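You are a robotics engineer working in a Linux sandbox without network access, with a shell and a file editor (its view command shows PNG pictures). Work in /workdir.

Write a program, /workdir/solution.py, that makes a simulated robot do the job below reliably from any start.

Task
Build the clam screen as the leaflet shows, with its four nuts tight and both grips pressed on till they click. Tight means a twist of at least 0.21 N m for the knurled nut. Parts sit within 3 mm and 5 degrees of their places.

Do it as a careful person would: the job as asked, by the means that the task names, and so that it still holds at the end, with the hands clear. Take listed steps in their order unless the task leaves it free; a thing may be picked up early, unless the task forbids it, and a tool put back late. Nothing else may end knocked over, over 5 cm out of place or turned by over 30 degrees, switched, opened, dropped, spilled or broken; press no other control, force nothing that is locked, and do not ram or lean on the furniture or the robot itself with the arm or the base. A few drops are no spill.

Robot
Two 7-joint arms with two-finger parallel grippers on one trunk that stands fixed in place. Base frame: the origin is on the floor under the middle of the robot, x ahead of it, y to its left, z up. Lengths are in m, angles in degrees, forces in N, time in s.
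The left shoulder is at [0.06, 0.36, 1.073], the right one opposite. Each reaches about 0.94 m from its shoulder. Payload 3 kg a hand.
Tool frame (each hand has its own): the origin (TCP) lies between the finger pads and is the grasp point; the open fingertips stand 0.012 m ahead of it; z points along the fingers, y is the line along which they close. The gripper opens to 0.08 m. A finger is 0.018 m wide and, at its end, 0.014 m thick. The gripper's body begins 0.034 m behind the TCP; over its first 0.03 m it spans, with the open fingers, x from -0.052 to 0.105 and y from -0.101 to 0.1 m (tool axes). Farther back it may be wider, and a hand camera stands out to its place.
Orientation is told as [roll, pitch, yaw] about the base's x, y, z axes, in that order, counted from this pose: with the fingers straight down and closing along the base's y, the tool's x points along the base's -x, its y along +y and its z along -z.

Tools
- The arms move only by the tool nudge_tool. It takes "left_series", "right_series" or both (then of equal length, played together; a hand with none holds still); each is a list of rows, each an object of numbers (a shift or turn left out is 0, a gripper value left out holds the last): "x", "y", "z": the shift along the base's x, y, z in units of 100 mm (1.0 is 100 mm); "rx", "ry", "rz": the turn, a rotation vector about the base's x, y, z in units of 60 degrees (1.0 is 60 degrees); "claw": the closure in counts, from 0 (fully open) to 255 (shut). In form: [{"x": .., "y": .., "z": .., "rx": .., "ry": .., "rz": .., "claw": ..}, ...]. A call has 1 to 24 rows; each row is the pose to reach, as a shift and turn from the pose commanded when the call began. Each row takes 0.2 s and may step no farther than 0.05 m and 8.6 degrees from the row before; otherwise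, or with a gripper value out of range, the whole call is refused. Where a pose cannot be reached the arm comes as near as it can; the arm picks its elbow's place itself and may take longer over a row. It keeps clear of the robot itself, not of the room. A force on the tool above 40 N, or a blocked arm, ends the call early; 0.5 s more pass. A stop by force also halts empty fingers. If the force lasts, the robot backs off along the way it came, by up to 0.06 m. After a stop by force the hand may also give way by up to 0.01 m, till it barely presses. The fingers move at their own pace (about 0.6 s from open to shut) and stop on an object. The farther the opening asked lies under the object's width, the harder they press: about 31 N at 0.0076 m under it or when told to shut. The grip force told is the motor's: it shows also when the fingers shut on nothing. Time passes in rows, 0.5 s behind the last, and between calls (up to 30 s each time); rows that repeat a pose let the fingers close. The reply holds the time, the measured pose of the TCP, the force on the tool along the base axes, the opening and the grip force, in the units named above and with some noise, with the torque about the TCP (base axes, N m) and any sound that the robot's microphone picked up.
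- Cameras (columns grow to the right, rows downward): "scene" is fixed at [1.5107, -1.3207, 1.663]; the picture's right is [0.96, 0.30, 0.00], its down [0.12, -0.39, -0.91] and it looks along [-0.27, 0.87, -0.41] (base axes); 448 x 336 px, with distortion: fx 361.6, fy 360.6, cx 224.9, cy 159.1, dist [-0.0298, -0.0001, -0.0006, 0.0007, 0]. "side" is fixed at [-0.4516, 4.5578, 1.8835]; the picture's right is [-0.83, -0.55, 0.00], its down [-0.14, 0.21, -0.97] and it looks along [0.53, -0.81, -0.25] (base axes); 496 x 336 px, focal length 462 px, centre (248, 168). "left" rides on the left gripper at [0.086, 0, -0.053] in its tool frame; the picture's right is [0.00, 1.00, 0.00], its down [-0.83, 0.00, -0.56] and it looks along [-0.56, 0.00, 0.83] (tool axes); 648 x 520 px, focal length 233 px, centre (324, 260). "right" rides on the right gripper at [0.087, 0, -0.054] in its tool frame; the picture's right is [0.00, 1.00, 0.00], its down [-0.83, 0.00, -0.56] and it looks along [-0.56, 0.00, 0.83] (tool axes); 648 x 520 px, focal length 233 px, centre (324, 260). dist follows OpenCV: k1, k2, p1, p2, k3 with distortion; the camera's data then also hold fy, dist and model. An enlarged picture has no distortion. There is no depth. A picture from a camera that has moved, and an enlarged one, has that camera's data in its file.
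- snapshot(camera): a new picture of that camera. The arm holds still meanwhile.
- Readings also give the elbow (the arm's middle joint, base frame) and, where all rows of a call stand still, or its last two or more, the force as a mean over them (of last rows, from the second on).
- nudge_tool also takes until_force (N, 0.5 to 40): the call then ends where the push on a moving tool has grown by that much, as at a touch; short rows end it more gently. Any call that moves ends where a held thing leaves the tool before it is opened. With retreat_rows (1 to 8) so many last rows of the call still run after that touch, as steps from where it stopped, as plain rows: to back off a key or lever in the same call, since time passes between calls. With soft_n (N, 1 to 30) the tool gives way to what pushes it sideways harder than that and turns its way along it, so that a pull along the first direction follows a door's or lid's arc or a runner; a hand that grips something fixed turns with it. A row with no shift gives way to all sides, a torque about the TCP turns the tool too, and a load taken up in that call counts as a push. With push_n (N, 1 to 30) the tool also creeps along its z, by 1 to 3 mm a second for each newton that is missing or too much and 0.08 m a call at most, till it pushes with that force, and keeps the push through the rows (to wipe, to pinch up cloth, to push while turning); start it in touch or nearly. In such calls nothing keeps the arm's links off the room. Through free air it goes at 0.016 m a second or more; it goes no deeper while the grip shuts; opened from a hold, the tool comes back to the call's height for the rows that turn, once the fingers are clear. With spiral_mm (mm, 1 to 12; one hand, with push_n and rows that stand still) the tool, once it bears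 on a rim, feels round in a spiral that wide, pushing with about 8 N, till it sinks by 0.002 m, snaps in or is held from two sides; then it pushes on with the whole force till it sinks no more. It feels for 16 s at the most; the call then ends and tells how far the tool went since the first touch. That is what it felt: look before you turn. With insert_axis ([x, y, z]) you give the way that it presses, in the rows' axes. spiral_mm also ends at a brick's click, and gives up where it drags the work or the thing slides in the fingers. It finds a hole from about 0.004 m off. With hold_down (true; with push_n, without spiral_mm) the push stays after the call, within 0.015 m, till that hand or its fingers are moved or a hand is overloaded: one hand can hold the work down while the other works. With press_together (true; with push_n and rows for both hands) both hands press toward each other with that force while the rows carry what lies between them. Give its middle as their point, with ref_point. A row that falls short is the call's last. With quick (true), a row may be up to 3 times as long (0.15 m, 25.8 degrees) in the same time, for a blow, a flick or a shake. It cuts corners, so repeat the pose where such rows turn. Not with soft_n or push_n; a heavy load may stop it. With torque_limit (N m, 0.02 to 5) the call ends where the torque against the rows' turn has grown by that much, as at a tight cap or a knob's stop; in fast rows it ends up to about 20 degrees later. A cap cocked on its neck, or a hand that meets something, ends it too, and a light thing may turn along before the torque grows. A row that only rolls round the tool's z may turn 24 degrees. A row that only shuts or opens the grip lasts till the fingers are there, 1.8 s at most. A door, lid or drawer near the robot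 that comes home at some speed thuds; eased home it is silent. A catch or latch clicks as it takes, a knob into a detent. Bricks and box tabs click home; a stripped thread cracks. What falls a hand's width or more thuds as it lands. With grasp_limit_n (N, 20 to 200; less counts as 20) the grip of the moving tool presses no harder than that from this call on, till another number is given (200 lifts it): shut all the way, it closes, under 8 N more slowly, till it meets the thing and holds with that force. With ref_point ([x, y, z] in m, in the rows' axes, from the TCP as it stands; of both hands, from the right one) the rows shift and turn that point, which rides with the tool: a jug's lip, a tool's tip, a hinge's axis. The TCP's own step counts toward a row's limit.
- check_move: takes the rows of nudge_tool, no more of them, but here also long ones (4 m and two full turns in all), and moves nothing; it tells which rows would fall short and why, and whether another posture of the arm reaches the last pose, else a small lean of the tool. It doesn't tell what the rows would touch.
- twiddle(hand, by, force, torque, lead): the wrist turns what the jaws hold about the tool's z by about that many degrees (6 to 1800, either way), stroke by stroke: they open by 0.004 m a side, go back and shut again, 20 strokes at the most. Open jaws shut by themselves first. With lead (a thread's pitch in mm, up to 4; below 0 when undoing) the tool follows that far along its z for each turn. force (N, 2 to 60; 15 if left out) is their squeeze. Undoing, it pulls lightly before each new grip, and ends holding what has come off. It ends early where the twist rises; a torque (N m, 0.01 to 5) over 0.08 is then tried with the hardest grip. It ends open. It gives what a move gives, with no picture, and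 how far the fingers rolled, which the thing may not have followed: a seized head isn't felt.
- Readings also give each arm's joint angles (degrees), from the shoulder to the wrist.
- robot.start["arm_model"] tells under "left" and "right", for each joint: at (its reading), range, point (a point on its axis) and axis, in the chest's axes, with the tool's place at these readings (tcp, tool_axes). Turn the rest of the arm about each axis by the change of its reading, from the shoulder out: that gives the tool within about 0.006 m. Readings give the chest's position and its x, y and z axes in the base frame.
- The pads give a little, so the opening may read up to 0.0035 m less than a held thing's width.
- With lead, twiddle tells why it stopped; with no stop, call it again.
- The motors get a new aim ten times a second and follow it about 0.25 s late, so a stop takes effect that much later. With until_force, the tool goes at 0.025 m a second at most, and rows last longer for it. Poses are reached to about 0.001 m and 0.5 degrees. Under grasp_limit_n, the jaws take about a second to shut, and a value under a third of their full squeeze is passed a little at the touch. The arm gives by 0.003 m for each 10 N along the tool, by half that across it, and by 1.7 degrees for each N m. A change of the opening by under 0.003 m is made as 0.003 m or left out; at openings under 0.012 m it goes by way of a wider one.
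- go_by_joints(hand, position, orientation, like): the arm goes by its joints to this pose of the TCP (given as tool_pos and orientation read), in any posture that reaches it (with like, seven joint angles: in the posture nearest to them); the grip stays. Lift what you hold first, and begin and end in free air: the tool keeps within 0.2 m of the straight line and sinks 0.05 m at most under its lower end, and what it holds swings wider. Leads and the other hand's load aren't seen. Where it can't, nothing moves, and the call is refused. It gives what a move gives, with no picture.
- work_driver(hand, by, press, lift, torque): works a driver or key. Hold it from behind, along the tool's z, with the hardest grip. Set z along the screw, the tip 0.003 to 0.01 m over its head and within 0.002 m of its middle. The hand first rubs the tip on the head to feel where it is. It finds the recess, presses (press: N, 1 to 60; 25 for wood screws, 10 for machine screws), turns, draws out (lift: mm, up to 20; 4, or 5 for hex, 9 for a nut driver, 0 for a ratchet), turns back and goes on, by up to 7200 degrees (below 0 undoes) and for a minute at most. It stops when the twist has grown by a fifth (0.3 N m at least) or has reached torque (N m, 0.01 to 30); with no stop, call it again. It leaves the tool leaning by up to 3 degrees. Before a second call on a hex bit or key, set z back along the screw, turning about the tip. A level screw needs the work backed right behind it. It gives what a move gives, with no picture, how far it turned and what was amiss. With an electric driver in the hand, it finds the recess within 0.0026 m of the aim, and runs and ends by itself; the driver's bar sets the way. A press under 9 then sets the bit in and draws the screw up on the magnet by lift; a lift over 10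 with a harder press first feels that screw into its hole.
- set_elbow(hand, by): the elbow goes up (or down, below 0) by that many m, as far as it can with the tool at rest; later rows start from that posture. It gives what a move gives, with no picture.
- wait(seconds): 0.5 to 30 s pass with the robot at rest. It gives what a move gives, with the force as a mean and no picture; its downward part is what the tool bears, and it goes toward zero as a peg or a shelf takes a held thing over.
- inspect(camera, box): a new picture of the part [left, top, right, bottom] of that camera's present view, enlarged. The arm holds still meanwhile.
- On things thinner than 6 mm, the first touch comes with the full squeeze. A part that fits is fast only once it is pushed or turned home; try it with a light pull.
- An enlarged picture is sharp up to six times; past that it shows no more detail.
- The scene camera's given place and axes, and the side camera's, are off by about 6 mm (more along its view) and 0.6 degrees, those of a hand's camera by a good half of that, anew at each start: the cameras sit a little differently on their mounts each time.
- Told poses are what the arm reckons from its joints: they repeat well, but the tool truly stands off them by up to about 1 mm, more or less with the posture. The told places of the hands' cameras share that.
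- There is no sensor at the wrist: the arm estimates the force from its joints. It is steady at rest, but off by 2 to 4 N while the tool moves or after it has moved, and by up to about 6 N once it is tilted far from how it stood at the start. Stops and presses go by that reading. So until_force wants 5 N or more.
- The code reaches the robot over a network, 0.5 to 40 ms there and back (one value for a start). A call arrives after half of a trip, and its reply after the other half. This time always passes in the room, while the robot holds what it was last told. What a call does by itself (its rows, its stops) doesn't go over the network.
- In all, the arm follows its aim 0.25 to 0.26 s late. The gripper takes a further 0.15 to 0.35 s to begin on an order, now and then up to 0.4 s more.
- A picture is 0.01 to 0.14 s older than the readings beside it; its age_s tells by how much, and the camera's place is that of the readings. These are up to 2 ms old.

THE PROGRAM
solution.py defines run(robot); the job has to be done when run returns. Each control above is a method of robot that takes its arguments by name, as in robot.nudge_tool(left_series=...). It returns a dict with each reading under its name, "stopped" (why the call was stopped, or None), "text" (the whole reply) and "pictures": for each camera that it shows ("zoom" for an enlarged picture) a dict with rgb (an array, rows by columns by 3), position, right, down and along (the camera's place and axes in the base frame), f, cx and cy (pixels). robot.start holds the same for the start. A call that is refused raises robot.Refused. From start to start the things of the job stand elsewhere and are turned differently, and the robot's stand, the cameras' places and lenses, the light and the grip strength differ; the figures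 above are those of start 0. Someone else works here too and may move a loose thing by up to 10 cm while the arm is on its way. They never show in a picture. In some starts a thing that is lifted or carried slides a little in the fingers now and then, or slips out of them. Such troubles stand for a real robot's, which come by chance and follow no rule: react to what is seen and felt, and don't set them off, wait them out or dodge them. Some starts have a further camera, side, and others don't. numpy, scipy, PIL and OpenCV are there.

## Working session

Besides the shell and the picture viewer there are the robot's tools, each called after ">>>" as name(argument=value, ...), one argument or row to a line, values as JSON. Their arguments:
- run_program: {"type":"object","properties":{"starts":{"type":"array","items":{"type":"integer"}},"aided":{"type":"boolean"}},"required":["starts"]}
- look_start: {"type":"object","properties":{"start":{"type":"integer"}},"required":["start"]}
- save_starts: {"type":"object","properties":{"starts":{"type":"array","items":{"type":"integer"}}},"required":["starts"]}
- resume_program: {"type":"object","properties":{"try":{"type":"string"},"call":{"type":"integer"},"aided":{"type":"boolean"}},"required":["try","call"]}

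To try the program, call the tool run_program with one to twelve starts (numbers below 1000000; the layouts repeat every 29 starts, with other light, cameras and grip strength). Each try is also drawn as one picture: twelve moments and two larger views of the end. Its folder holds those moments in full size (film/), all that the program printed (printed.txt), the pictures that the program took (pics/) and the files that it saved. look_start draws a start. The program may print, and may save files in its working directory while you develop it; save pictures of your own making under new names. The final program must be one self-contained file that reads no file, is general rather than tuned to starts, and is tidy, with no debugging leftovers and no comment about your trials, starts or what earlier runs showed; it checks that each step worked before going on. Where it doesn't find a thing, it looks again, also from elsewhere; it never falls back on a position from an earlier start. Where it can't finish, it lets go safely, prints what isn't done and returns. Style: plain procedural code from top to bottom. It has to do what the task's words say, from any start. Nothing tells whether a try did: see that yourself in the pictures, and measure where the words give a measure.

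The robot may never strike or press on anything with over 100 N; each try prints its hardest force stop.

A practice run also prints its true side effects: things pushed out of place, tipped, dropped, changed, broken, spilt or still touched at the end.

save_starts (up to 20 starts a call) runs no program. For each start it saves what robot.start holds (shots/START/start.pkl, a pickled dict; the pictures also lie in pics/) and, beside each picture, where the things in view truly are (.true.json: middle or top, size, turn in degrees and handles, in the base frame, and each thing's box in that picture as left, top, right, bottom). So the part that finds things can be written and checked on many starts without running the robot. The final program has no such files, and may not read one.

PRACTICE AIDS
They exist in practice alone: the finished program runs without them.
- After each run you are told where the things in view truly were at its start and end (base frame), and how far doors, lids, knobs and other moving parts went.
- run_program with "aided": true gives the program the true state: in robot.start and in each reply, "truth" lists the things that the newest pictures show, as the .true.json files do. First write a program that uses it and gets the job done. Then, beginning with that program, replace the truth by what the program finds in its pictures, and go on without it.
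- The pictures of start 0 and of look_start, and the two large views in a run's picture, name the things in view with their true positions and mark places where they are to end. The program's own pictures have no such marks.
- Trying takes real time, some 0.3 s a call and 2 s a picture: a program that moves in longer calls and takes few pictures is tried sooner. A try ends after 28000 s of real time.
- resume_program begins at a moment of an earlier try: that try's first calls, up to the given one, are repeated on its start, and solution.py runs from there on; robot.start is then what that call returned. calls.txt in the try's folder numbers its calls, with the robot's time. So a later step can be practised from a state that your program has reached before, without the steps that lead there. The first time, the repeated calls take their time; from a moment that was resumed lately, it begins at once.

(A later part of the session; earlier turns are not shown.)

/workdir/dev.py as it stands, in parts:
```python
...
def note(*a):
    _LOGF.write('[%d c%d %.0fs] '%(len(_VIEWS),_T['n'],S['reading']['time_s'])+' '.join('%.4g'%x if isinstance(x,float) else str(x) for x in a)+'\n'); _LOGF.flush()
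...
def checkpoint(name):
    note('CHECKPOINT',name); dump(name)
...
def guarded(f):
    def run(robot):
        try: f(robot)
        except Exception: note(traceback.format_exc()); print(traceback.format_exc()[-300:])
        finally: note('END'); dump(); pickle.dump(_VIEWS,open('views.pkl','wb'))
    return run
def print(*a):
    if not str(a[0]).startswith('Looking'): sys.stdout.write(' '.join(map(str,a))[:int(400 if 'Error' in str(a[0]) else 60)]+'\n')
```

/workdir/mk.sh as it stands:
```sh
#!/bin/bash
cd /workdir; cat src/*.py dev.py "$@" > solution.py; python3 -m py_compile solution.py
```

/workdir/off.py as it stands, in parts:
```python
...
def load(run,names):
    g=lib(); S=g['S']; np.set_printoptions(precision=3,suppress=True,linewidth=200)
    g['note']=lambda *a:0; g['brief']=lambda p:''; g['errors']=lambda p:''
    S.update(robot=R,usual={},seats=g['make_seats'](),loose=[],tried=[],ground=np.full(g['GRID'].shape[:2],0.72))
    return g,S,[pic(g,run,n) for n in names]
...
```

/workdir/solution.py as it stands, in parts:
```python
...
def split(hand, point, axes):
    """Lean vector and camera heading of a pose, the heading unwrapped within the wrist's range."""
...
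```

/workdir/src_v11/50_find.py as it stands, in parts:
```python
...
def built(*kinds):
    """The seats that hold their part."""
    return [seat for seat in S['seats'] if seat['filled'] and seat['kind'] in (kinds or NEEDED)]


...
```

View /tmp/m1411b.png

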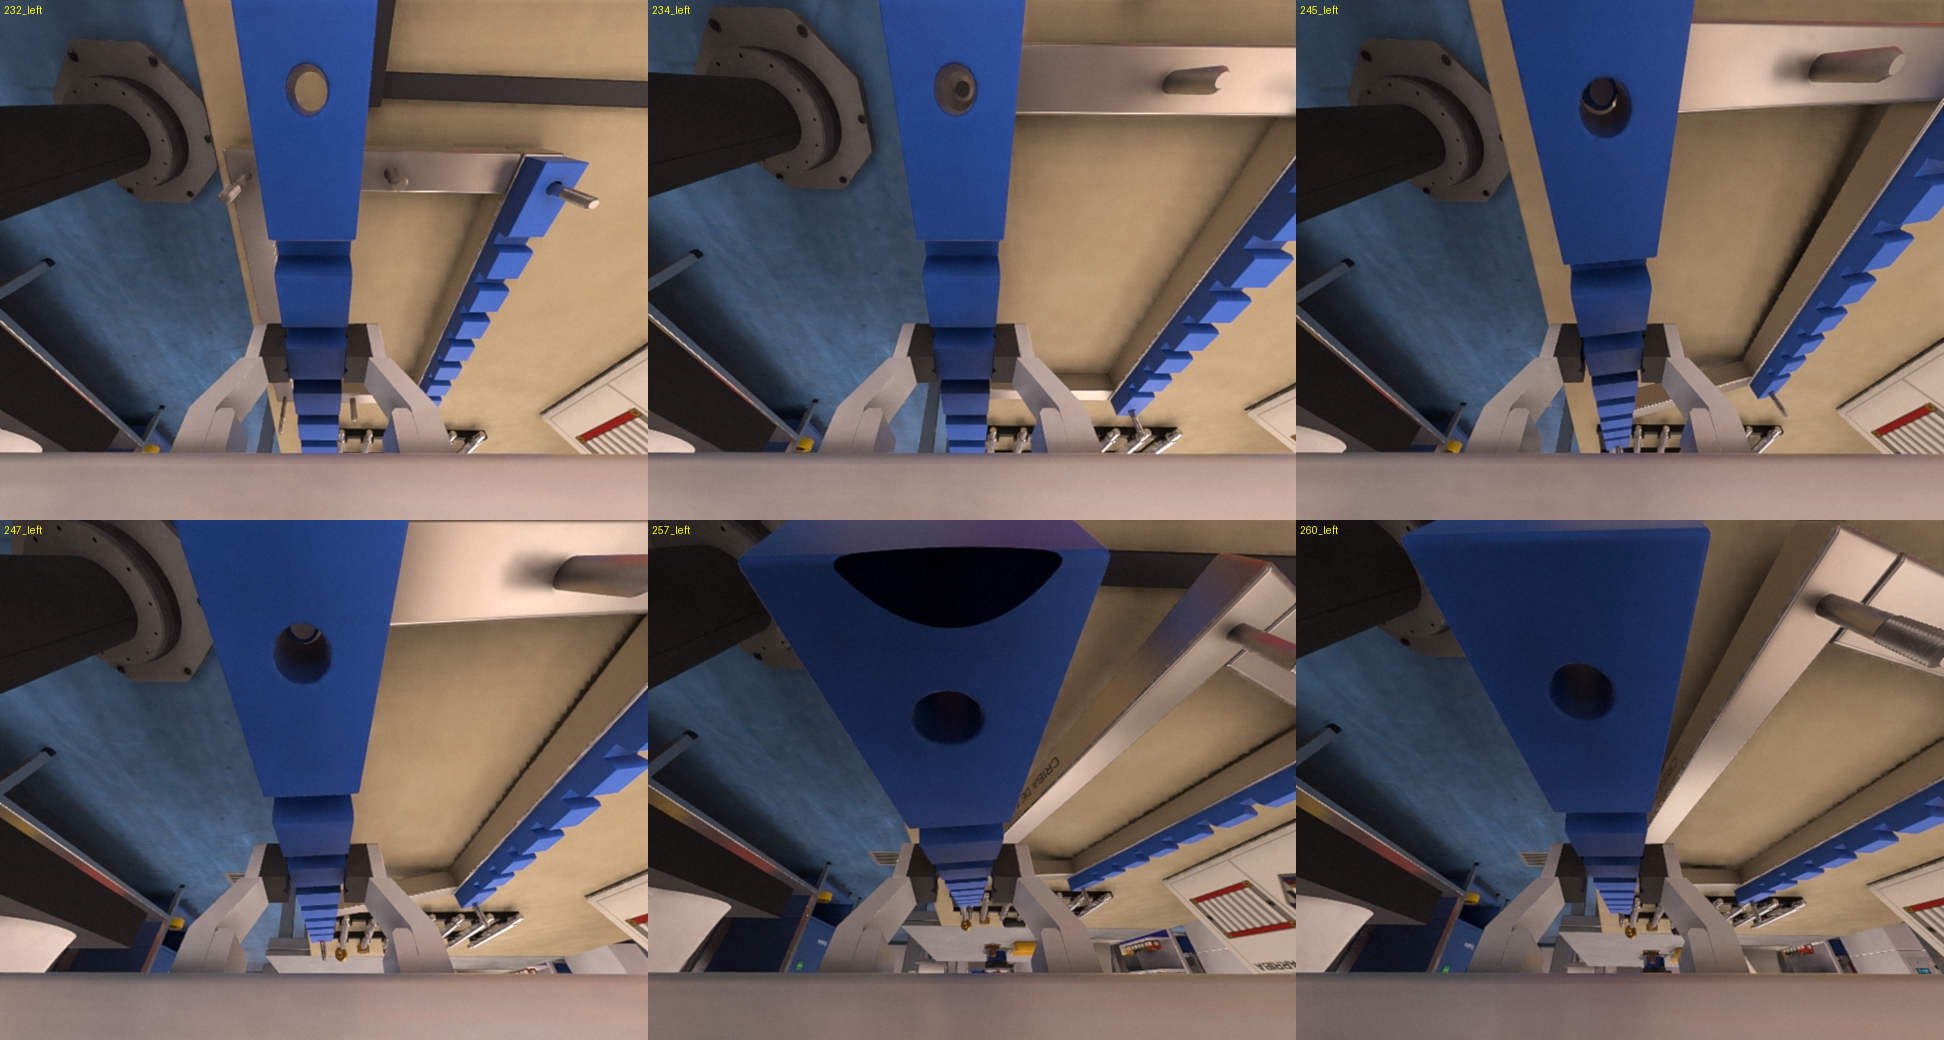

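```bash
cd /workdir && cp solution.py final_v12.py && sed -n 100,150p src/80_build.py && cat > /tmp/st.py <<'P'
import glob,re,collections
rows=[]
for f in sorted(glob.glob('/workdir/runs/0[3-6]*/log.txt')):
    kind=None; L=open(f).read().splitlines()
    for i,l in enumerate(L):
        m=re.search(r'\] carried (\w+)',l)
        if m: kind=m.group(1)
        m=re.search(r'\] down (-?[\d.]+) (.*)',l)
        if m and kind in('blue','red'): rows.append((f.split('/')[-2],kind,float(m.group(1)),m.group(2),L[i-1][:90]))
print(len(rows),collections.Counter(r[1] for r in rows))
for r in rows:
    if r[2]>=3: print(r)
P
python3 /tmp/st.py | cut -c1-220
```

```text
    hold = S['hold'][hand]
    strip = hold['kind'] in ('blue', 'red')
    pivot = axes @ max(placed(hold, [(0.135, 0, 0), (-0.135, 0, 0)]), key=lambda hole: hole[0]) * strip
    poses = []
    for i in range(1, 49 if strip else 25):
        swing = spin(0.55 * math.sin(i * math.pi / 6) * strip)
        poses.append((point + pivot - swing @ pivot + towards(45 * i) * radius - UP * 0.00029 * i, swing @ axes))
    return play({hand: poses}, until_force=13)['stopped']


def put_in(hand, seat, yaw):
    """Lowers the held part into its seat, a nut as far as its thread and a grip part of the way, and lets go."""
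    def pose_over(rise):
        return tool_pose(seat_goal(seat, yaw, rise), S['hold'][hand])

    # Heights over the seat: where the part meets its stud, notch or peg, how far it is lowered, and how far it must get.
    entry, end, enough = {'blue': (0.039, -0.001, 0.003), 'red': (0.023, -0.001, 0.003), 'bar': (0.010, 0, 0.0045),
                          'nut': (0.014, 0.004, 0.0095), 'grip': (0.023, 0.008, 0.013)}[seat['kind']]
    clear = 0.795 - corners(on_frame(seat))[:, 2].min()
    S['tried'].append((hand, *pose_over(0)))
    for radius in (0.0008, 0.0013, 0.0018):
        hover(hand, lambda: pose_over(clear))
        if not advance(hand, *pose_over(entry + 0.001), step=0.005, until_force=12):
            show(hand, 'entry')  #D
            circle_down(hand, *pose_over(entry + 0.001), radius)
            note('felt %.1f' % ((pose(hand)[0][2] - pose_over(0)[0][2]) * 1000), reading(hand, 'contact_force'), bool(S['reading']['stopped']))  #D
            advance(hand, *pose_over(end), step=0.003, until_force=8)
        note('down %.1f' % ((pose(hand)[0][2] - pose_over(0)[0][2]) * 1000), reading(hand, 'contact_force'), bool(S['reading']['stopped']))  #D
        check_hold(hand)
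        if pose(hand)[0][2] - pose_over(0)[0][2] < enough:
            break
        move(hand, at_height(pose(hand)[0], pose_over(clear + 0.02)[0][2]), step=0.005)
    else:
        raise Trouble('a %s does not go into its seat' % NAME[seat['kind']])
    seat['filled'] = True
    S['tried'] = []
    if seat['kind'] == 'red':
        # Pushed outwards against its studs, a clamp strip cannot ride on the shoulders of the bars.
        outward = unit(at_height(on_frame(seat)['at'] - S['frame']['at'], 0))
        advance(hand, pose_over(end)[0] + outward * 0.0018, step=0.001, until_force=9)
        show(hand, 'outward')  #D
    if seat['kind'] == 'nut':
        set_jaws(hand, 0.042)
        S['hold'][hand] = None
        screw_down(hand, seat)
    elif seat['kind'] == 'grip':
        let_go(hand, 0.02)
    else:
        let_go(hand, 0.007)
        seat['filled'] = is_seated([look(hand)], seat)
        if not seat['filled']:
436 Counter({'blue': 221, 'red': 215})
('034_start203', 'blue', 23.6, '[ 1.1  0.4 -0.9] True', '[44 c163 328s] felt 33.4 [ 0.   0.8 -2.6] False')
('034_start203', 'blue', 20.2, '[ 0.4  0.2 -0.2] True', '[46 c173 344s] felt 32.6 [ 0.4 -0.3 -1.9] False')
('034_start203', 'blue', 17.3, '[-0.1  0.2 -0.2] True', '[48 c183 359s] felt 33.1 [ 0.   1.2 -1.3] False')
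('036_start11', 'blue', 40.2, '[ 0.9 -1.2 -1.8] True', '[41 c151 311s] felt 42.2 [-4.   5.9 16.1] False')
('036_start18', 'blue', 8.5, '[-1.5  0.3  0.7] True', '[56 c213 437s] felt 34.6 [-6.6 -1.   5. ] False')
('036_start18', 'blue', 8.6, '[-0.3 -1.   0. ] True', '[58 c223 454s] felt 33.0 [-2.  -0.8 -1. ] False')
('036_start18', 'blue', 8.6, '[-0.6 -1.4  1.2] True', '[60 c233 472s] felt 33.3 [-2.8 -2.2 -0.6] False')
('036_start18', 'red', 8.2, '[-0.1 -0.5  0.2] True', '[189 c804 1598s] felt 16.9 [-1.4  0.3 -1.7] False')
('036_start18', 'red', 8.4, '[-1.  -1.2  0.6] True', '[191 c814 1614s] felt 17.2 [-2.4 -0.2  0.7] False')
('036_start18', 'red', 8.1, '[-0.2 -0.3  0.4] True', '[193 c824 1630s] felt 16.9 [-5.3  1.6  0.2] False')
('036_start18', 'red', 9.1, '[-0.1  0.1  0.9] True', '[202 c863 1711s] felt 17.0 [-0.5 -2.  -0.4] False')
('036_start18', 'red', 8.8, '[-0.9 -0.1  2.1] True', '[204 c873 1726s] felt 16.8 [-2.5 -0.1  1. ] False')
('036_start18', 'red', 9.2, '[-0.8 -0.6  1.3] True', '[206 c883 1742s] felt 17.0 [-3.2 -1.8 -0.1] False')
('036_start18', 'red', 7.0, '[-0.2  0.4  0.2] True', '[215 c924 1829s] felt 17.2 [-1.9  1.3 -1. ] False')
('036_start18', 'red', 6.9, '[-0.4 -1.1  0.2] True', '[217 c934 1845s] felt 16.8 [-0.4 -0.9 -1.1] False')
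('036_start18', 'red', 7.3, '[ 0.1 -0.6  0.7] True', '[219 c944 1861s] felt 16.7 [-1.6  2.6 -0.5] False')
('036_start18', 'red', 8.4, '[-0.9 -2.2  0.7] True', '[228 c983 1943s] felt 18.0 [-0.3 -0.5 -0.5] False')
('036_start18', 'red', 9.0, '[-0.3 -1.4  0.7] True', '[230 c993 1959s] felt 17.5 [-0.5 -1.3 -0.5] False')
('036_start18', 'red', 8.2, '[-0.5 -0.1  1.9] True', '[232 c1003 1974s] felt 17.3 [-1.1 -0.5  1.9] False')
('036_start18', 'red', 8.1, '[ 1.5 -2.5  0.1] True', '[241 c1046 2071s] felt 16.8 [ 0.6 -2.2 -1.6] False')
('036_start18', 'red', 8.1, '[ 2.  -2.8  0.3] True', '[243 c1056 2086s] felt 16.7 [ 2.  -2.4 -1.5] False')
('036_start18', 'red', 8.3, '[ 1.5 -3.  -0.5] True', '[245 c1066 2102s] felt 17.1 [ 1.  -2.8 -1.3] False')
('038_start645', 'red', 21.5, '[-0.4  0.4  2.8] True', '[95 c377 683s] felt 21.5 [-2.5  1.2  8.7] False')
('047_start667', 'red', 16.2, '[-3. -1.  1.] True', '[100 c379 690s] felt 16.2 [-5.7 -0.7 12.6] False')
('055_start690', 'red', 7.4, '[ 1.2 -0.3  0.2] True', '[94 c355 633s] felt 11.3 [ 0.1 -0.3  0.2] False')
('055_start694', 'red', 14.6, '[-0.7  0.5  1.2] True', '[100 c377 692s] felt 14.6 [-2.1  0.9  9.5] False')
('055_start694', 'red', 6.2, '[ 0.3 -0.7 -1.2] True', '[102 c388 713s] felt 10.0 [-0.3 -0.9 -0.5] False')
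```

```bash
cd /workdir && cat > e16.py <<'P'
_put_in=put_in
def put_in(hand,seat,yaw):
    checkpoint('put%d'%len(built()))
    try: _put_in(hand,seat,yaw)
    except Trouble as t:
        note('TROUBLE',str(t)); raise KeyError('trouble')
    if len(built('blue'))==2: raise KeyError('enough')
run=guarded(run)
P
./mk.sh e16.py && echo built
```

```text
built
```

>>> run_program(
  starts=[1411],
  aided=true,
)

```text
start 1411: the program ran to its end; ended at 447 s after 216 calls; force stops 0; side effects: cs comb0 is still touched; picture: runs/062_start1411/film.png
truly, at the start (base frame, m): screen frame middle [0.784, -0.124, 0.749], turned -94.0 degrees; notched strip middle [0.73, 0.129, 0.74], turned 0.0 degrees; clamp strip middle [0.73, 0.183, 0.736], turned 0.0 degrees; notched strip middle [0.73, 0.237, 0.74], turned 0.0 degrees; clamp strip middle [0.738, 0.333, 0.732], turned 168.0 degrees; screen bar middle [0.589, -0.405, 0.738], turned 1.0 degrees; screen bar middle [0.632, -0.404, 0.738], turned 1.0 degrees; screen bar middle [0.675, -0.403, 0.738], turned 1.0 degrees; screen bar middle [0.718, -0.402, 0.738], turned 1.0 degrees; screen bar middle [0.761, -0.401, 0.738], turned 1.0 degrees; screen bar middle [0.804, -0.4, 0.738], turned 1.0 degrees; screen bar middle [0.849, -0.399, 0.738], turned -179.0 degrees; hand grip middle [0.833, 0.073, 0.732], turned -3.0 degrees; hand grip middle [0.625, -0.117, 0.732], turned -87.0 degrees; knurled nut middle [0.617, 0.074, 0.729], turned -150.0 degrees; knurled nut middle [0.639, 0.005, 0.729], turned -149.0 degrees
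truly, at the end (base frame, m): screen frame middle [0.681, -0.097, 0.757], turned -111.0 degrees; notched strip middle [0.551, -0.06, 0.792], turned 92.0 degrees; clamp strip middle [0.73, 0.183, 0.736], turned 0.0 degrees; notched strip middle [0.762, -0.126, 0.749], turned -111.0 degrees; clamp strip middle [0.687, 0.361, 0.724], turned 168.0 degrees; screen bar middle [0.589, -0.405, 0.738], turned 1.0 degrees; screen bar middle [0.632, -0.404, 0.738], turned 1.0 degrees; screen bar middle [0.675, -0.403, 0.738], turned 1.0 degrees; screen bar middle [0.718, -0.402, 0.738], turned 1.0 degrees; screen bar middle [0.761, -0.401, 0.738], turned 1.0 degrees; screen bar middle [0.804, -0.4, 0.738], turned 1.0 degrees; screen bar middle [0.849, -0.399, 0.738], turned -179.0 degrees; hand grip middle [0.629, -0.625, 0.732], turned -105.0 degrees; knurled nut middle [0.651, -0.547, 0.729], turned -163.0 degrees; knurled nut middle [0.586, -0.554, 0.729], turned -67.0 degrees; strip rest middle [0.73, 0.21, 0.726], turned -90.0 degrees

    ~~~~^^^^^^
  File "solution.py", line 1766, in fill
    put_in(hand, seat, goal['yaw'])
    ~~~~~~^^^^^^^^^^^^^^^^^^^^^^^^^
  File "solution.py", line 2087, in put_in
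    note('TROUBLE',str(t)); raise KeyError('trouble')
                            ^^^^^^^^^^^^^^^^^^^^^^^^^
KeyError: 'trouble'
```

```bash
cd /workdir && ls runs/062_start1411 && tail -n 75 runs/062_start1411/log.txt | grep -v '^  ' | cut -c1-260; sed -n 180,216p runs/062_start1411/calls.txt | tr '\n' ';'
```

```text
calls.txt
film
film.png
log.txt
pics
printed.txt
put0.pkl
put1.pkl
solution.py
state.pkl
stock0.pkl
stock1.pkl
views.pkl
[45 c169 369s] lie ['0.004 0.91', '0.141 0.55', '0.141 0.55']
[45 c169 369s] take left blue [0.7324 0.2344 0.7378] y-0.05 t0.2 seen 0.62 miss 1.74 -> blue [0.7301 0.2376 0.7394] y0.23 t-0.2 seen 0.91 miss 0.87 E-0,-1,1 y-0 t0 hold [-0.05   0.     0.006] 0.036 2.076
[45 c172 375s] gripped l [0.6802 0.2368 0.7458] off [ 0.1 -0.6  0.2] F [0.0, 0.0, 0.5] T [0.34, 0.21, 0.05] w 0.0218 34.9  
[45 c173 376s] CHECKPOINT put0
[46 c175 380s] held blue [ 0.6691 -0.0184  0.8201] y-87.85 t-2.5 seen 0.81 miss 0.56 shift [ 0.52 -0.51  3.16] [-0.01  2.41 -0.65]
[46 c175 380s] carried blue E1,-1,1 y-0 t2 w 0.0218 34.7
[47 c177 381s] held blue [ 0.715  -0.0581  0.8025] y-88.92 t0.0 seen 1.00 miss 0.02 shift [-0.22 -0.37  0.84] [0.01 0.28 0.17]
[47 c177 381s] carried blue E1,0,3 y-0 t1 w 0.0218 35.4
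[47 c177 381s] frame frame [ 0.6326 -0.0598  0.73  ] y91.80 t-0.0 seen 0.94 miss 1.43 E-2,-0,0 y-1 t0
[47 c179 384s] entry l [ 0.7172 -0.0069  0.796 ] off [-0.   0.1  0.4] F [0.6, -0.6, -2.2] T [0.07, 0.13, 0.03] w 0.0218 35  
[47 c182 395s] felt 26.3 [-2.4 -1.7 -0.9] False
[47 c183 398s] down -0.3 [ 0.3 -1.3  0.1] False
[48 c186 401s] seated blue 1 1.00 1.2
[50 c190 406s] flat 2 blue [ 0.7182 -0.059   0.7507] y91.07 t0.7 seen 0.94 miss 0.43 [0.8 4.7]
[50 c190 406s] plan 2.239 left blue [0.7301 0.1264 0.7408] y-0.06 t0.4 seen 0.63 miss 1.77 blue [ 0.5476 -0.0625  0.748 ] y91.80 t-0.0 [-0. -0.  0.]
[53 c196 413s] lie ['0.011 0.80', '0.229 0.53', '0.218 0.53']
[53 c196 413s] take left blue [0.7301 0.1264 0.7408] y-0.06 t0.4 seen 0.63 miss 1.77 -> blue [0.7302 0.1288 0.7423] y0.31 t-0.7 seen 0.80 miss 1.48 E-0,0,-2 y-0 t0 hold [-0.05   0.     0.006] 0.036 2.234
[53 c199 418s] gripped l [0.7802 0.1289 0.748 ] off [-0.  -0.2  0.3] F [0.1, 0.5, 0.1] T [-0.02, 0.21, -0.11] w 0.0218 35.2  
[53 c200 420s] CHECKPOINT put1
[54 c202 423s] held blue [ 0.5888 -0.0215  0.8185] y91.16 t1.6 seen 0.94 miss 0.28 shift [-0.18 -1.67  4.62] [0.   1.59 0.14]
[54 c202 423s] carried blue E2,-0,1 y-0 t1 w 0.0218 35.0
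[55 c204 425s] held blue [ 0.5473 -0.0629  0.8033] y91.87 t-0.4 seen 0.68 miss 0.04 shift [-0.12  0.43 -0.56] [-0.   -0.57 -0.21]
[55 c204 425s] carried blue E2,-0,2 y0 t1 w 0.0218 34.7
[55 c204 425s] frame frame [ 0.6341 -0.0588  0.73  ] y91.29 t0.0 seen 0.91 miss 0.85 E-1,-1,0 y-0 t0
[55 c206 428s] entry l [ 0.549  -0.0105  0.7974] off [-0.3 -0.3  0.3] F [-0.1, -0.4, -1.5] T [0.05, 0.04, 0.06] w 0.0218 35  
[55 c209 439s] felt 29.1 [-0.8 -4.1  2.7] False
[55 c210 440s] down 28.6 [-0.1 -3.3 -0.4] True
[56 c213 444s] held blue [ 0.5938 -0.016   0.8139] y91.80 t10.3 seen 0.90 miss 0.53 shift [1.34 0.26 8.78] [ 0.05 10.07 -0.26]
[56 c213 444s] carried blue E1,0,0 y0 t11 w 0.0222 35.0
[56 c214 446s] settle left [ 0.2  2.  -0.2] 0.8158
[57 c216 447s] held blue [ 0.5481 -0.0612  0.8003] y91.28 t4.8 seen 0.50 miss 1.17 shift [-0.41 -1.66  2.69] [0.11 4.96 0.34]
[57 c216 447s] carried blue E3,1,-8 y1 t8 w 0.0216 34.8
[57 c216 447s] frame frame [ 0.6338 -0.0588  0.73  ] y94.13 t-0.0 seen 0.02 miss 0.98 X
[57 c216 447s] TROUBLE the frame is not where it was seen
[57 c216 447s] Traceback (most recent call last):
<run_path>.Trouble: the frame is not where it was seen

During handling of the above exception, another exception occurred:

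Traceback (most recent call last):
KeyError: 'trouble'

[57 c216 447s] END
180 388.5 s nudge_tool;181 393.0 s nudge_tool;182 395.2 s nudge_tool;183 397.9 s nudge_tool;184 399.6 s nudge_tool;185 401.0 s nudge_tool;186 401.0 s snapshot;187 405.0 s nudge_tool;188 405.0 s snapshot;189 406.3 s nudge_tool;190 406.3 s snapshot;191 409.6 s nudge_tool;192 409.6 s snapshot;193 411.5 s nudge_tool;194 411.5 s snapshot;195 412.7 s nudge_tool;196 412.7 s snapshot;197 414.5 s nudge_tool;198 416.6 s nudge_tool;199 418.3 s nudge_tool;200 420.0 s nudge_tool;201 423.4 s nudge_tool;202 423.4 s snapshot;203 424.9 s nudge_tool;204 424.9 s snapshot;205 425.9 s nudge_tool;206 427.5 s nudge_tool;207 432.0 s nudge_tool;208 436.5 s nudge_tool;209 438.6 s nudge_tool;210 439.7 s nudge_tool;211 442.4 s nudge_tool;212 443.7 s nudge_tool;213 443.7 s snapshot;214 445.7 s nudge_tool;215 446.6 s nudge_tool;216 446.6 s snapshot;
```

```bash
cd /workdir && cat st.py | head -40; sed -n 486,594p solution.py; sed -n 746,792p solution.py
```

```text
import pickle,glob,numpy as np,cv2,os
from ds import grid
def lib():
    g={}
    exec(''.join(open(f).read() for f in sorted(glob.glob('/workdir/src/*.py'))),g); return g
def state(run):
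    return pickle.load(open(glob.glob(f'/workdir/runs/{run}{"" if "start" in run else "*"}/state.pkl')[0],'rb'))
def rect(g,v,origin,ex,ey,nx,ny,res,tick=0.005):
    a=(np.arange(nx)-nx/2+.5)*res;b=(np.arange(ny)-ny/2+.5)*res
    P=np.array(origin)+a[None,:,None]*np.array(ex)-b[:,None,None]*np.array(ey)
    im=g['sample'](v,v['rgb'],P).copy()
    im=np.clip(255*(im/255.)**0.8,0,255).astype(np.uint8)
    for i in range(-100,101):
        for j in range(-100,101):
            x=int(nx/2+i*tick/res);y=int(ny/2-j*tick/res)
            if 0<=x<nx and 0<=y<ny: im[y,x]=(0,255,0);
            if i==0 and j==0: cv2.drawMarker(im,(x,y),(255,0,0),cv2.MARKER_CROSS,9)
    return im
def views(run):
    V=pickle.load(open(glob.glob(f'/workdir/runs/{run}{"" if "start" in run else "*"}/views.pkl')[0],'rb'))
    class L(list):
        def __getitem__(s,i):
            if isinstance(i,slice): return [s[k] for k in range(*i.indices(len(s)))]
            v=list.__getitem__(s,i);return dict(v,rgb=cv2.imdecode(v['png'],1),layers={})
    return L(V)
class R: start=pickle.load(open('/workdir/shots/0/start.pkl','rb'))
def setup(run,name='state'):
    g=lib();g['S'].update(pickle.load(open(glob.glob(f'/workdir/runs/{run}{"" if "start" in run else "*"}/{name}.pkl')[0],'rb')));g['S']['robot']=R;g['S'].setdefault('in_vain',[])
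    np.set_printoptions(precision=4,suppress=True,linewidth=200)
    g['note']=print;g['brief']=lambda p:'%s %s y%.2f t%.1f%s'%(p['kind'],p['at'],g['heading'](p['axes'][:,0]),np.degrees(np.arcsin(p['axes'][2,0])),' seen %.2f miss %.2f'%(p['seen'],p.get('miss',0)) if 'seen' in p else '')
    return g,g['S'],views(run)
def overlay(g,v,part,rims=None,span=0.0015,z=2,im=None):
    im=cv2.resize(v['rgb'],None,fx=z,fy=z,interpolation=cv2.INTER_CUBIC) if im is None else im
    for rim,m in rims or [(g['rim_of'](part['kind']),(g['MATERIAL'][part['kind']],))]:
        l,e,n,gr,mass=g['edge_marks'](v,g['layer'](v,m),part,rim,span)
        for a,b,c in zip(g['project'](v,g['placed'](part,l))*z,g['project'](v,e)*z,mass):
            cv2.circle(im,tuple(int(x) for x in a),3,(0,255,0),1)
            if c>0.3: cv2.circle(im,tuple(int(x) for x in b),1,(255,255,0),-1)
    return im
def inhand(g,v,hold):
    """How far two places of a part differ, at its ends."""
    ends = np.array([[1, 0, 0], [-1, 0, 0]]) * SIZE[one['kind']][0] / 2 * (one['kind'] != 'nut')
    return np.linalg.norm(placed(one, ends) - placed(other, ends), axis=1).max()


def rim_of(kind):
    """Points on a part's outline: x, y, the outward direction, and the outline's lowest and highest z."""
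    length, width, height = SIZE[kind]
    if kind == 'grip':
        return None
    if kind == 'nut':
        return np.array([[*towards(a)[:2] * 0.0135, *towards(a)[:2], -0.003, 0.009] for a in range(0, 360, 15)])
    if kind == 'frame':
        rows = [(u, 0.085 + s * 0.0115, 0, s) for u in np.arange(0.008, 0.121, 0.016) for s in (1, -1)]
        rows += [(0.138 + s * 0.0115, v, s, 0) for v in np.arange(0.012, 0.065, 0.01) for s in (1, -1)]
        levels = 0.009, 0.009
    elif kind == 'bar':
        rows = [(u, 0.005, 0, 1) for u in np.arange(0.004, 0.07, 0.008)] + [(0.0955, 0.0007, 1, 0)]
        levels = 0.0024, 0.0024
    else:
        along = [0.0165 + 0.033 * i + 0.004 * k for i in range(3) for k in range(-2, 3)] + list(np.arange(0.108, 0.145, 0.005))
        rows = [(u, width / 2, 0, 1) for u in along] + [(length / 2, v, 1, 0) for v in (0.002, width / 2 - 0.004)]
        levels = -height / 2 + 0.002 * (kind == 'red'), height / 2
    return np.array([(a * x, b * y, a * nx, b * ny, *levels) for x, y, nx, ny in rows for a in (1, -1) for b in (1, -1)])


def strip_rims(kind):
    """A strip's outline with its two holes, for close views."""
    top = SIZE[kind][2] / 2
    holes = [(*(towards(a)[:2] * 0.0035 + (u, 0)), *-towards(a)[:2], top, top)
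             for u in (-0.135, 0.135) for a in range(0, 360, 30)]
    return [(np.concatenate([rim_of(kind), holes]), (kind,))]


def flat_outline(rim, eye):
    """Points of a rim as they bound the part from the eye, with the outline's direction and the outward one."""
    facing = ((eye[:2] - rim[:, :2]) * rim[:, 2:4]).sum(1) > 0
    outward = rim[:, 2:5] * [1, 1, 0]
    return np.c_[rim[:, :2], np.where(facing, rim[:, 4], rim[:, 5])], np.cross(UP, outward), outward


def grip_outline(eye):
    """The same for a grip, which is round."""
    axis, near = np.array([1., 0, 0]), unit(eye * [0, 1, 1])
    side = np.cross(axis, near)
    rows = []
    for u in np.arange(-0.024, 0.028, 0.004):
        radius = np.interp(u, (-0.026, -0.015, 0.003), (0.0125, 0.0125, 0.011))
        cos = min(radius / (eye @ near), 1)
        for outward in (near * cos + sign * side * math.sqrt(1 - cos ** 2) for sign in (1, -1)):
            rows.append((axis * u + outward * radius, axis, outward))
    for sign, circles in ((1, [(0.03, 0.011)]), (-1, [(-0.03, 0.0085), (-0.026, 0.0125)])):
        for offset in np.linspace(-0.006, 0.006, 5):
            points = [axis * u + side * offset + near * half * math.sqrt(radius ** 2 - offset ** 2)
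                      for u, radius in circles for half in (1, -1)]
            point = max(points, key=lambda p: sign * unit(p - eye)[0])
            rows.append((point, unit(np.cross(axis, point)), axis * sign))
    return np.array(rows).transpose(1, 0, 2)


def edge_marks(view, image, part, rim, span):
    """The picture's edges near the outline: outline points, edge points, normals of their sight planes, grain."""
    eye = (view['eye'] - part['at']) @ part['axes']
    local, tangent, outward = grip_outline(eye) if rim is None else flat_outline(rim, eye)
    points, tangent, outward = placed(part, local), tangent @ part['axes'].T, outward @ part['axes'].T
    normal = unit(np.cross(tangent, points - view['eye']))
    normal *= np.sign((normal * outward).sum(1))[:, None]
    grain = np.abs((points - view['eye']) @ view['axes'][:, 2]) / view['f']
    offsets = np.linspace(-1, 1, 61) * (span + 4 * grain[:, None])
    probes = points[:, None] + normal[:, None] * offsets[..., None]
    shift = (tangent * np.minimum(3 * grain, 0.002)[:, None])[:, None]
    profile = np.mean([sample(view, image, probes + shift * d) for d in np.linspace(-1, 1, 5)], 0)
    drop = ndimage.gaussian_filter1d(-np.gradient(profile, axis=1), 2, axis=1)
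    best = (drop * (1 - 0.3 * np.linspace(-1, 1, 61) ** 2))[:, 5:-5].argmax(1) + 5
    near = np.abs(offsets - np.take_along_axis(offsets, best[:, None], 1)) < np.maximum(2.5 * grain, span / 5)[:, None]
    mass = np.maximum(drop, 0) * near
    edge = (mass * offsets).sum(1) / (mass.sum(1) + 1e-6)
    visible = in_sight(view, probes[:, ::10]).all(1)
    return local[visible], (points + normal * edge[:, None])[visible], normal[visible], grain[visible], mass.sum(1)[visible]


def fit(views, part, span, slack=(0.0005, 0.2), rims=None, drift=0.02):
    """The part moved onto its outline in the views, with the share of the outline that was seen.

    `slack` tells how far its height (m) and its tilt (degrees) may be off, `drift` how far its place.
    """
    rims = rims or [(rim_of(part['kind']), (MATERIAL[part['kind']],))]
    layers = [(view, layer(view, materials), rim) for view in views for rim, materials in rims]
    doubt = np.array([drift, drift, slack[0], 1e-4, math.radians(slack[1]), 1e-4 if part['kind'] == 'nut' else 10 * drift, 2e-4])
    total = np.zeros(7)
    for reach in (span, span, span / 2, 0.0015, 0.0015):
        marks = [edge_marks(view, image, part, rim, reach) for view, image, rim in layers]
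        local, edge, normal, grain, mass = (np.concatenate(column) for column in zip(*marks))
        if len(local) < 6:
            return dict(part, seen=0., miss=1.)
        gap = ((edge - placed(part, local)) * normal).sum(1)
        normal = normal @ part['axes']
        terms = np.c_[normal, np.cross(local, normal), grain / 0.001]
        noise = 0.00015 + 0.4 * grain + 0.0003 * np.abs(normal[:, 2])
        trust = ramp(mass, 0.2, 0.5) / noise ** 2
        step = np.zeros(7)
        for scale in np.geomspace(reach + 0.001, 0.0003, 8):
            weight = trust / (1 + ((gap - terms @ step) / (scale + noise)) ** 2) ** 2
            matrix = terms.T @ (terms * weight[:, None]) + np.diag(doubt ** -2)
            step = np.linalg.solve(matrix, terms.T @ (gap * weight) - np.r_[total[:6], 0] / doubt ** 2)
        total += step
        part = dict(part, at=placed(part, step[:3]), axes=part['axes'] @ turn(step[3:6]))
    miss = np.abs(gap - terms @ step) / noise
    return dict(part, seen=float(np.mean((miss < 2) & (mass > 0.3))), miss=float(np.mean(np.minimum(miss, 2) ** 2)))
def built(*kinds):
    """The seats that hold their part."""
    return [seat for seat in S['seats'] if seat['filled'] and seat['kind'] in (kinds or NEEDED)]


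def loose(*kinds):
    return [part for part in S['loose'] if part['kind'] in kinds]


def frame_rims():
    """Outline of the frame, with the topmost strip in place of a long side that is covered."""
    rim = rim_of('frame')
    rims = []
    for v in (-0.085, 0.085):
        for seat in [seat for seat in built('blue', 'red') if seat['at'][1] * v > 0][-1:]:
            rims.append((rim_of(seat['kind']) + [0, v, 0, 0, seat['at'][2], seat['at'][2]], (seat['kind'],)))
            rim = rim[(rim[:, 3] == 0) | (rim[:, 1] * v < 0)]
    return rims + [(rim, ('steel',))]


def find_frame(views):
    image = chart(views, 0.74, 'steel', 'blue', 'red')
    for x, y, yaw, _ in matches(image, image, ring, 0.2, 1, 0.3, S['top'] > 0.03):
        before = heading(S['frame']['axes'][:, 0]) if 'frame' in S else 90
        frame = fit(views, make_frame((x, y, before + wrap(yaw - before, 180))), 0.008, rims=frame_rims())
        if frame['seen'] > 0.4:
            return frame
    raise Trouble('the frame is not in sight')


def on_frame(seat, frame=None):
    frame = frame or S['frame']
    return dict(seat, at=placed(frame, seat['at']), axes=frame['axes'] @ seat['axes'])


def footprint(part, margin):
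    local = np.abs((GRID - at_height(part['at'], 0)) @ spin(heading(part['axes'][:, 0])))
    return (local[..., 0] < SIZE[part['kind']][0] / 2 + margin) & (local[..., 1] < SIZE[part['kind']][1] / 2 + margin)


def is_seated(views, seat):
    """Whether the views show a part in its seat; a nut or grip that is out of their sight counts as it did before."""
    goal = on_frame(seat)
    if seat['kind'] in ('nut', 'grip'):
        rise, radius, material = (0.007, 0.009, 'brass') if seat['kind'] == 'nut' else (0.02, 0.005, 'black')
        probes = goal['at'] + UP * rise + np.array([[towards(a) * radius for a in range(0, 360, 30)]])
        shares = [sample(view, layer(view, (material,)), probes).mean() for view in views if in_sight(view, probes).all()]
```

```bash
cd /workdir && python3 - <<'P'
import pickle,numpy as np
np.set_printoptions(precision=4,suppress=True,linewidth=200)
V=pickle.load(open('runs/062_start1411/views.pkl','rb'))
for i in (45,46,47,53,54,55,56):
    v=V[i]
    print(i+1,v['hand'],v['tool'][0])
    for t in v['truth']:
        if t['name'] in('screen frame','notched strip'): print('   ',{k:t[k] for k in t if k not in('box',)})
    print('    frame',v['frame']['at'],np.degrees(np.arctan2(v['frame']['axes'][1,0],v['frame']['axes'][0,0])))
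S=pickle.load(open('runs/062_start1411/put1.pkl','rb')); print(S['mount'],S['sag'])
P
head -20 runs/062_start1411/log.txt | cut -c1-250
```

```text
46 left [0.6683 0.0311 0.8293]
    {'name': 'screen frame', 'centre': [0.631, -0.06, 0.749], 'size': [0.3, 0.194, 0.059], 'yaw': -89.0, 'tilt': 0, 'foot_top_z': [0.72, 0.779]}
    {'name': 'notched strip', 'centre': [0.73, 0.129, 0.74], 'size': [0.296, 0.022, 0.016], 'yaw': 0.0, 'tilt': 0, 'foot_top_z': [0.732, 0.748]}
    {'name': 'notched strip', 'centre': [0.67, -0.019, 0.821], 'size': [0.296, 0.022, 0.016], 'yaw': -88.0, 'tilt': 2, 'foot_top_z': [0.809, 0.834]}
    frame [ 0.6305 -0.0597  0.7293] 91.23935372024123
47 left [ 0.7153 -0.008   0.8101]
    {'name': 'screen frame', 'centre': [0.631, -0.06, 0.749], 'size': [0.3, 0.194, 0.059], 'yaw': -89.0, 'tilt': 0, 'foot_top_z': [0.72, 0.779]}
    {'name': 'notched strip', 'centre': [0.73, 0.129, 0.74], 'size': [0.296, 0.022, 0.016], 'yaw': 0.0, 'tilt': 0, 'foot_top_z': [0.732, 0.748]}
    {'name': 'notched strip', 'centre': [0.716, -0.058, 0.805], 'size': [0.296, 0.022, 0.016], 'yaw': -89.0, 'tilt': 1, 'foot_top_z': [0.795, 0.815]}
    frame [ 0.6305 -0.0597  0.7293] 91.23935372024123
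48 left [ 0.7169 -0.0072  0.7952]
    {'name': 'screen frame', 'centre': [0.633, -0.06, 0.749], 'size': [0.3, 0.194, 0.059], 'yaw': -89.0, 'tilt': 0, 'foot_top_z': [0.72, 0.779]}
    {'name': 'notched strip', 'centre': [0.73, 0.129, 0.74], 'size': [0.296, 0.022, 0.016], 'yaw': 0.0, 'tilt': 0, 'foot_top_z': [0.732, 0.748]}
    {'name': 'notched strip', 'centre': [0.718, -0.057, 0.748], 'size': [0.296, 0.022, 0.016], 'yaw': -89.0, 'tilt': 0, 'foot_top_z': [0.74, 0.756]}
    frame [ 0.6326 -0.0598  0.73  ] 91.80094665779642
54 left [0.5894 0.0287 0.8291]
    {'name': 'screen frame', 'centre': [0.633, -0.06, 0.749], 'size': [0.3, 0.194, 0.059], 'yaw': -89.0, 'tilt': 0, 'foot_top_z': [0.72, 0.779]}
    {'name': 'notched strip', 'centre': [0.591, -0.022, 0.82], 'size': [0.296, 0.022, 0.016], 'yaw': 91.0, 'tilt': 1, 'foot_top_z': [0.811, 0.83]}
    {'name': 'notched strip', 'centre': [0.718, -0.057, 0.748], 'size': [0.296, 0.022, 0.016], 'yaw': -89.0, 'tilt': 0, 'foot_top_z': [0.74, 0.756]}
    frame [ 0.6326 -0.0598  0.73  ] 91.80094665779642
55 left [ 0.547  -0.0123  0.8121]
    {'name': 'screen frame', 'centre': [0.633, -0.06, 0.749], 'size': [0.3, 0.194, 0.059], 'yaw': -89.0, 'tilt': 0, 'foot_top_z': [0.72, 0.779]}
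    {'name': 'notched strip', 'centre': [0.549, -0.063, 0.805], 'size': [0.296, 0.022, 0.016], 'yaw': 92.0, 'tilt': 1, 'foot_top_z': [0.795, 0.815]}
    {'name': 'notched strip', 'centre': [0.718, -0.057, 0.748], 'size': [0.296, 0.022, 0.016], 'yaw': -89.0, 'tilt': 0, 'foot_top_z': [0.74, 0.756]}
    frame [ 0.6326 -0.0598  0.73  ] 91.80094665779642
56 left [0.5936 0.0332 0.832 ]
    {'name': 'screen frame', 'centre': [0.72, -0.048, 0.767], 'size': [0.3, 0.194, 0.059], 'yaw': -109.0, 'tilt': 10, 'foot_top_z': [0.72, 0.813]}
    {'name': 'notched strip', 'centre': [0.595, -0.016, 0.814], 'size': [0.296, 0.022, 0.016], 'yaw': 92.0, 'tilt': 11, 'foot_top_z': [0.779, 0.849]}
    {'name': 'notched strip', 'centre': [0.8, -0.074, 0.75], 'size': [0.296, 0.022, 0.016], 'yaw': -109.0, 'tilt': 10, 'foot_top_z': [0.74, 0.76]}
    frame [ 0.6341 -0.0588  0.73  ] 91.28518814135057
57 left [ 0.5495 -0.0085  0.8118]
    {'name': 'screen frame', 'centre': [0.681, -0.097, 0.757], 'size': [0.3, 0.194, 0.059], 'yaw': -111.0, 'tilt': 5, 'foot_top_z': [0.72, 0.795]}
    {'name': 'notched strip', 'centre': [0.551, -0.06, 0.792], 'size': [0.296, 0.022, 0.016], 'yaw': 92.0, 'tilt': 8, 'foot_top_z': [0.763, 0.821]}
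    {'name': 'notched strip', 'centre': [0.762, -0.126, 0.749], 'size': [0.296, 0.022, 0.016], 'yaw': -111.0, 'tilt': 5, 'foot_top_z': [0.74, 0.758]}
    frame [ 0.6341 -0.0588  0.73  ] 91.28518814135057
{'left': array([-0.0032,  0.0008,  0.    ,  0.0007,  0.0095, -0.0008]), 'right': array([0.0025, 0.0014, 0.0037, 0.0005, 0.0029, 0.0029])} {'left': np.float64(-0.0014467529713740868), 'right': np.float64(0.00012693040220542495)}
[10 c22 35s] cal right [6, 6, 6, 5] 14 [2.5 1.4 3.7] [0.03 0.17 0.17] dz 0.1 res 0.12 0.30 sd [0.4 0.2 0.6 2.7 1.  1.4 0.4]
[17 c38 61s] cal left [7, 7, 7, 5] 15 [-3.2  0.8  0. ] [ 0.04  0.54 -0.05] dz -1.4 res 0.28 0.87 sd [0.6 0.6 0.5 3.9 3.2 1.7 0.5]
[17 c38 61s] seated blue 4 0.00 0.0
[17 c38 61s] lie ['0.039 0.64', '0.045 0.64', '0.057 0.64']
[17 c38 61s] lie ['0.013 0.74', '0.068 0.62', '0.081 0.62']
[17 c38 61s] lie ['0.62 1.60', '0.50 1.48']
[17 c38 61s] lie ['0.75 1.64', '0.61 1.89']
[17 c38 61s] lie {'nut': '1.000', 'leaning': '0.973', 'on edge': '0.961', 'upturned': '0.846'} 0.72
[17 c38 61s] lie {'nut': '0.992', 'leaning': '1.000', 'on edge': '0.955', 'upturned': '0.903'} 0.72
[17 c38 61s] lie {'nut': '1.000', 'leaning': '0.959', 'on edge': '0.962', 'upturned': '0.842'} 0.72
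[17 c38 61s] lie {'nut': '1.000', 'leaning': '0.978', 'on edge': '0.963', 'upturned': '0.796'} 0.72
[17 c38 61s] stock frame [ 0.7845 -0.1254  0.7319] y85.82 t0.1 seen 0.75 miss 2.05 bl bl ba ba ba ba ba ba ba re re le nu nu nu gr gr  ['E-1,2,-2 y0 t0', 'E-2,3,1 y0 t0', 'E-1,0,0 y-0 t90', 'E-1,-0,-0 y-0 t90', 'E-2,1,-0 y-1 t90', 'E-1,-1,-0 y-1 t90'
[17 c38 61s] CHECKPOINT stock0
[17 c38 61s] shift left 10.61 nut [0.686 0.406 0.729] y49.20 t0.0 nut
[19 c42 81s] lie {'nut': '1.000', 'leaning': '0.958', 'on edge': '0.939', 'upturned': '0.879'} 0.72
[19 c42 81s] take left nut [0.6177 0.0731 0.729 ] y0.00 t0.0 seen 0.79 miss 0.00 -> nut [0.6165 0.0743 0.729 ] y-0.00 t0.0 seen 1.00 miss 0.50 E0,-0,-0 t0 hold [0.     0.     0.0055] 0.042 1.906
[19 c45 87s] gripped l [0.6163 0.0741 0.7339] off [-0.2 -0.2 -0.6] F [-1.1, -1.5, -0.5] T [0.08, -0.08, 0.36] w 0.0276 35.4  
[19 c48 96s] set l [0.6859 0.4059 0.7348] off [-0.1 -0.1 -0.2] F [-0.6, 0.0, -1.6] T [0.09, -0.1, 0.22] w 0.0274 35  
[19 c50 98s] shift left 5.186 grip [0.778  0.404  0.7325] y-26.49 t0.0 grip
[21 c54 104s] take left grip [0.8339 0.0713 0.7345] y-4.28 t-0.2 seen 0.77 miss 1.68 other 2.27 -> grip [0.8335 0.0733 0.732 ] y-2.55 t-1.0 seen 0.96 miss 0.79 other 2.42 E-1,-0,0 y-0 t88 hold [0.0116 0.     0.0026] 0.039 3.767
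```

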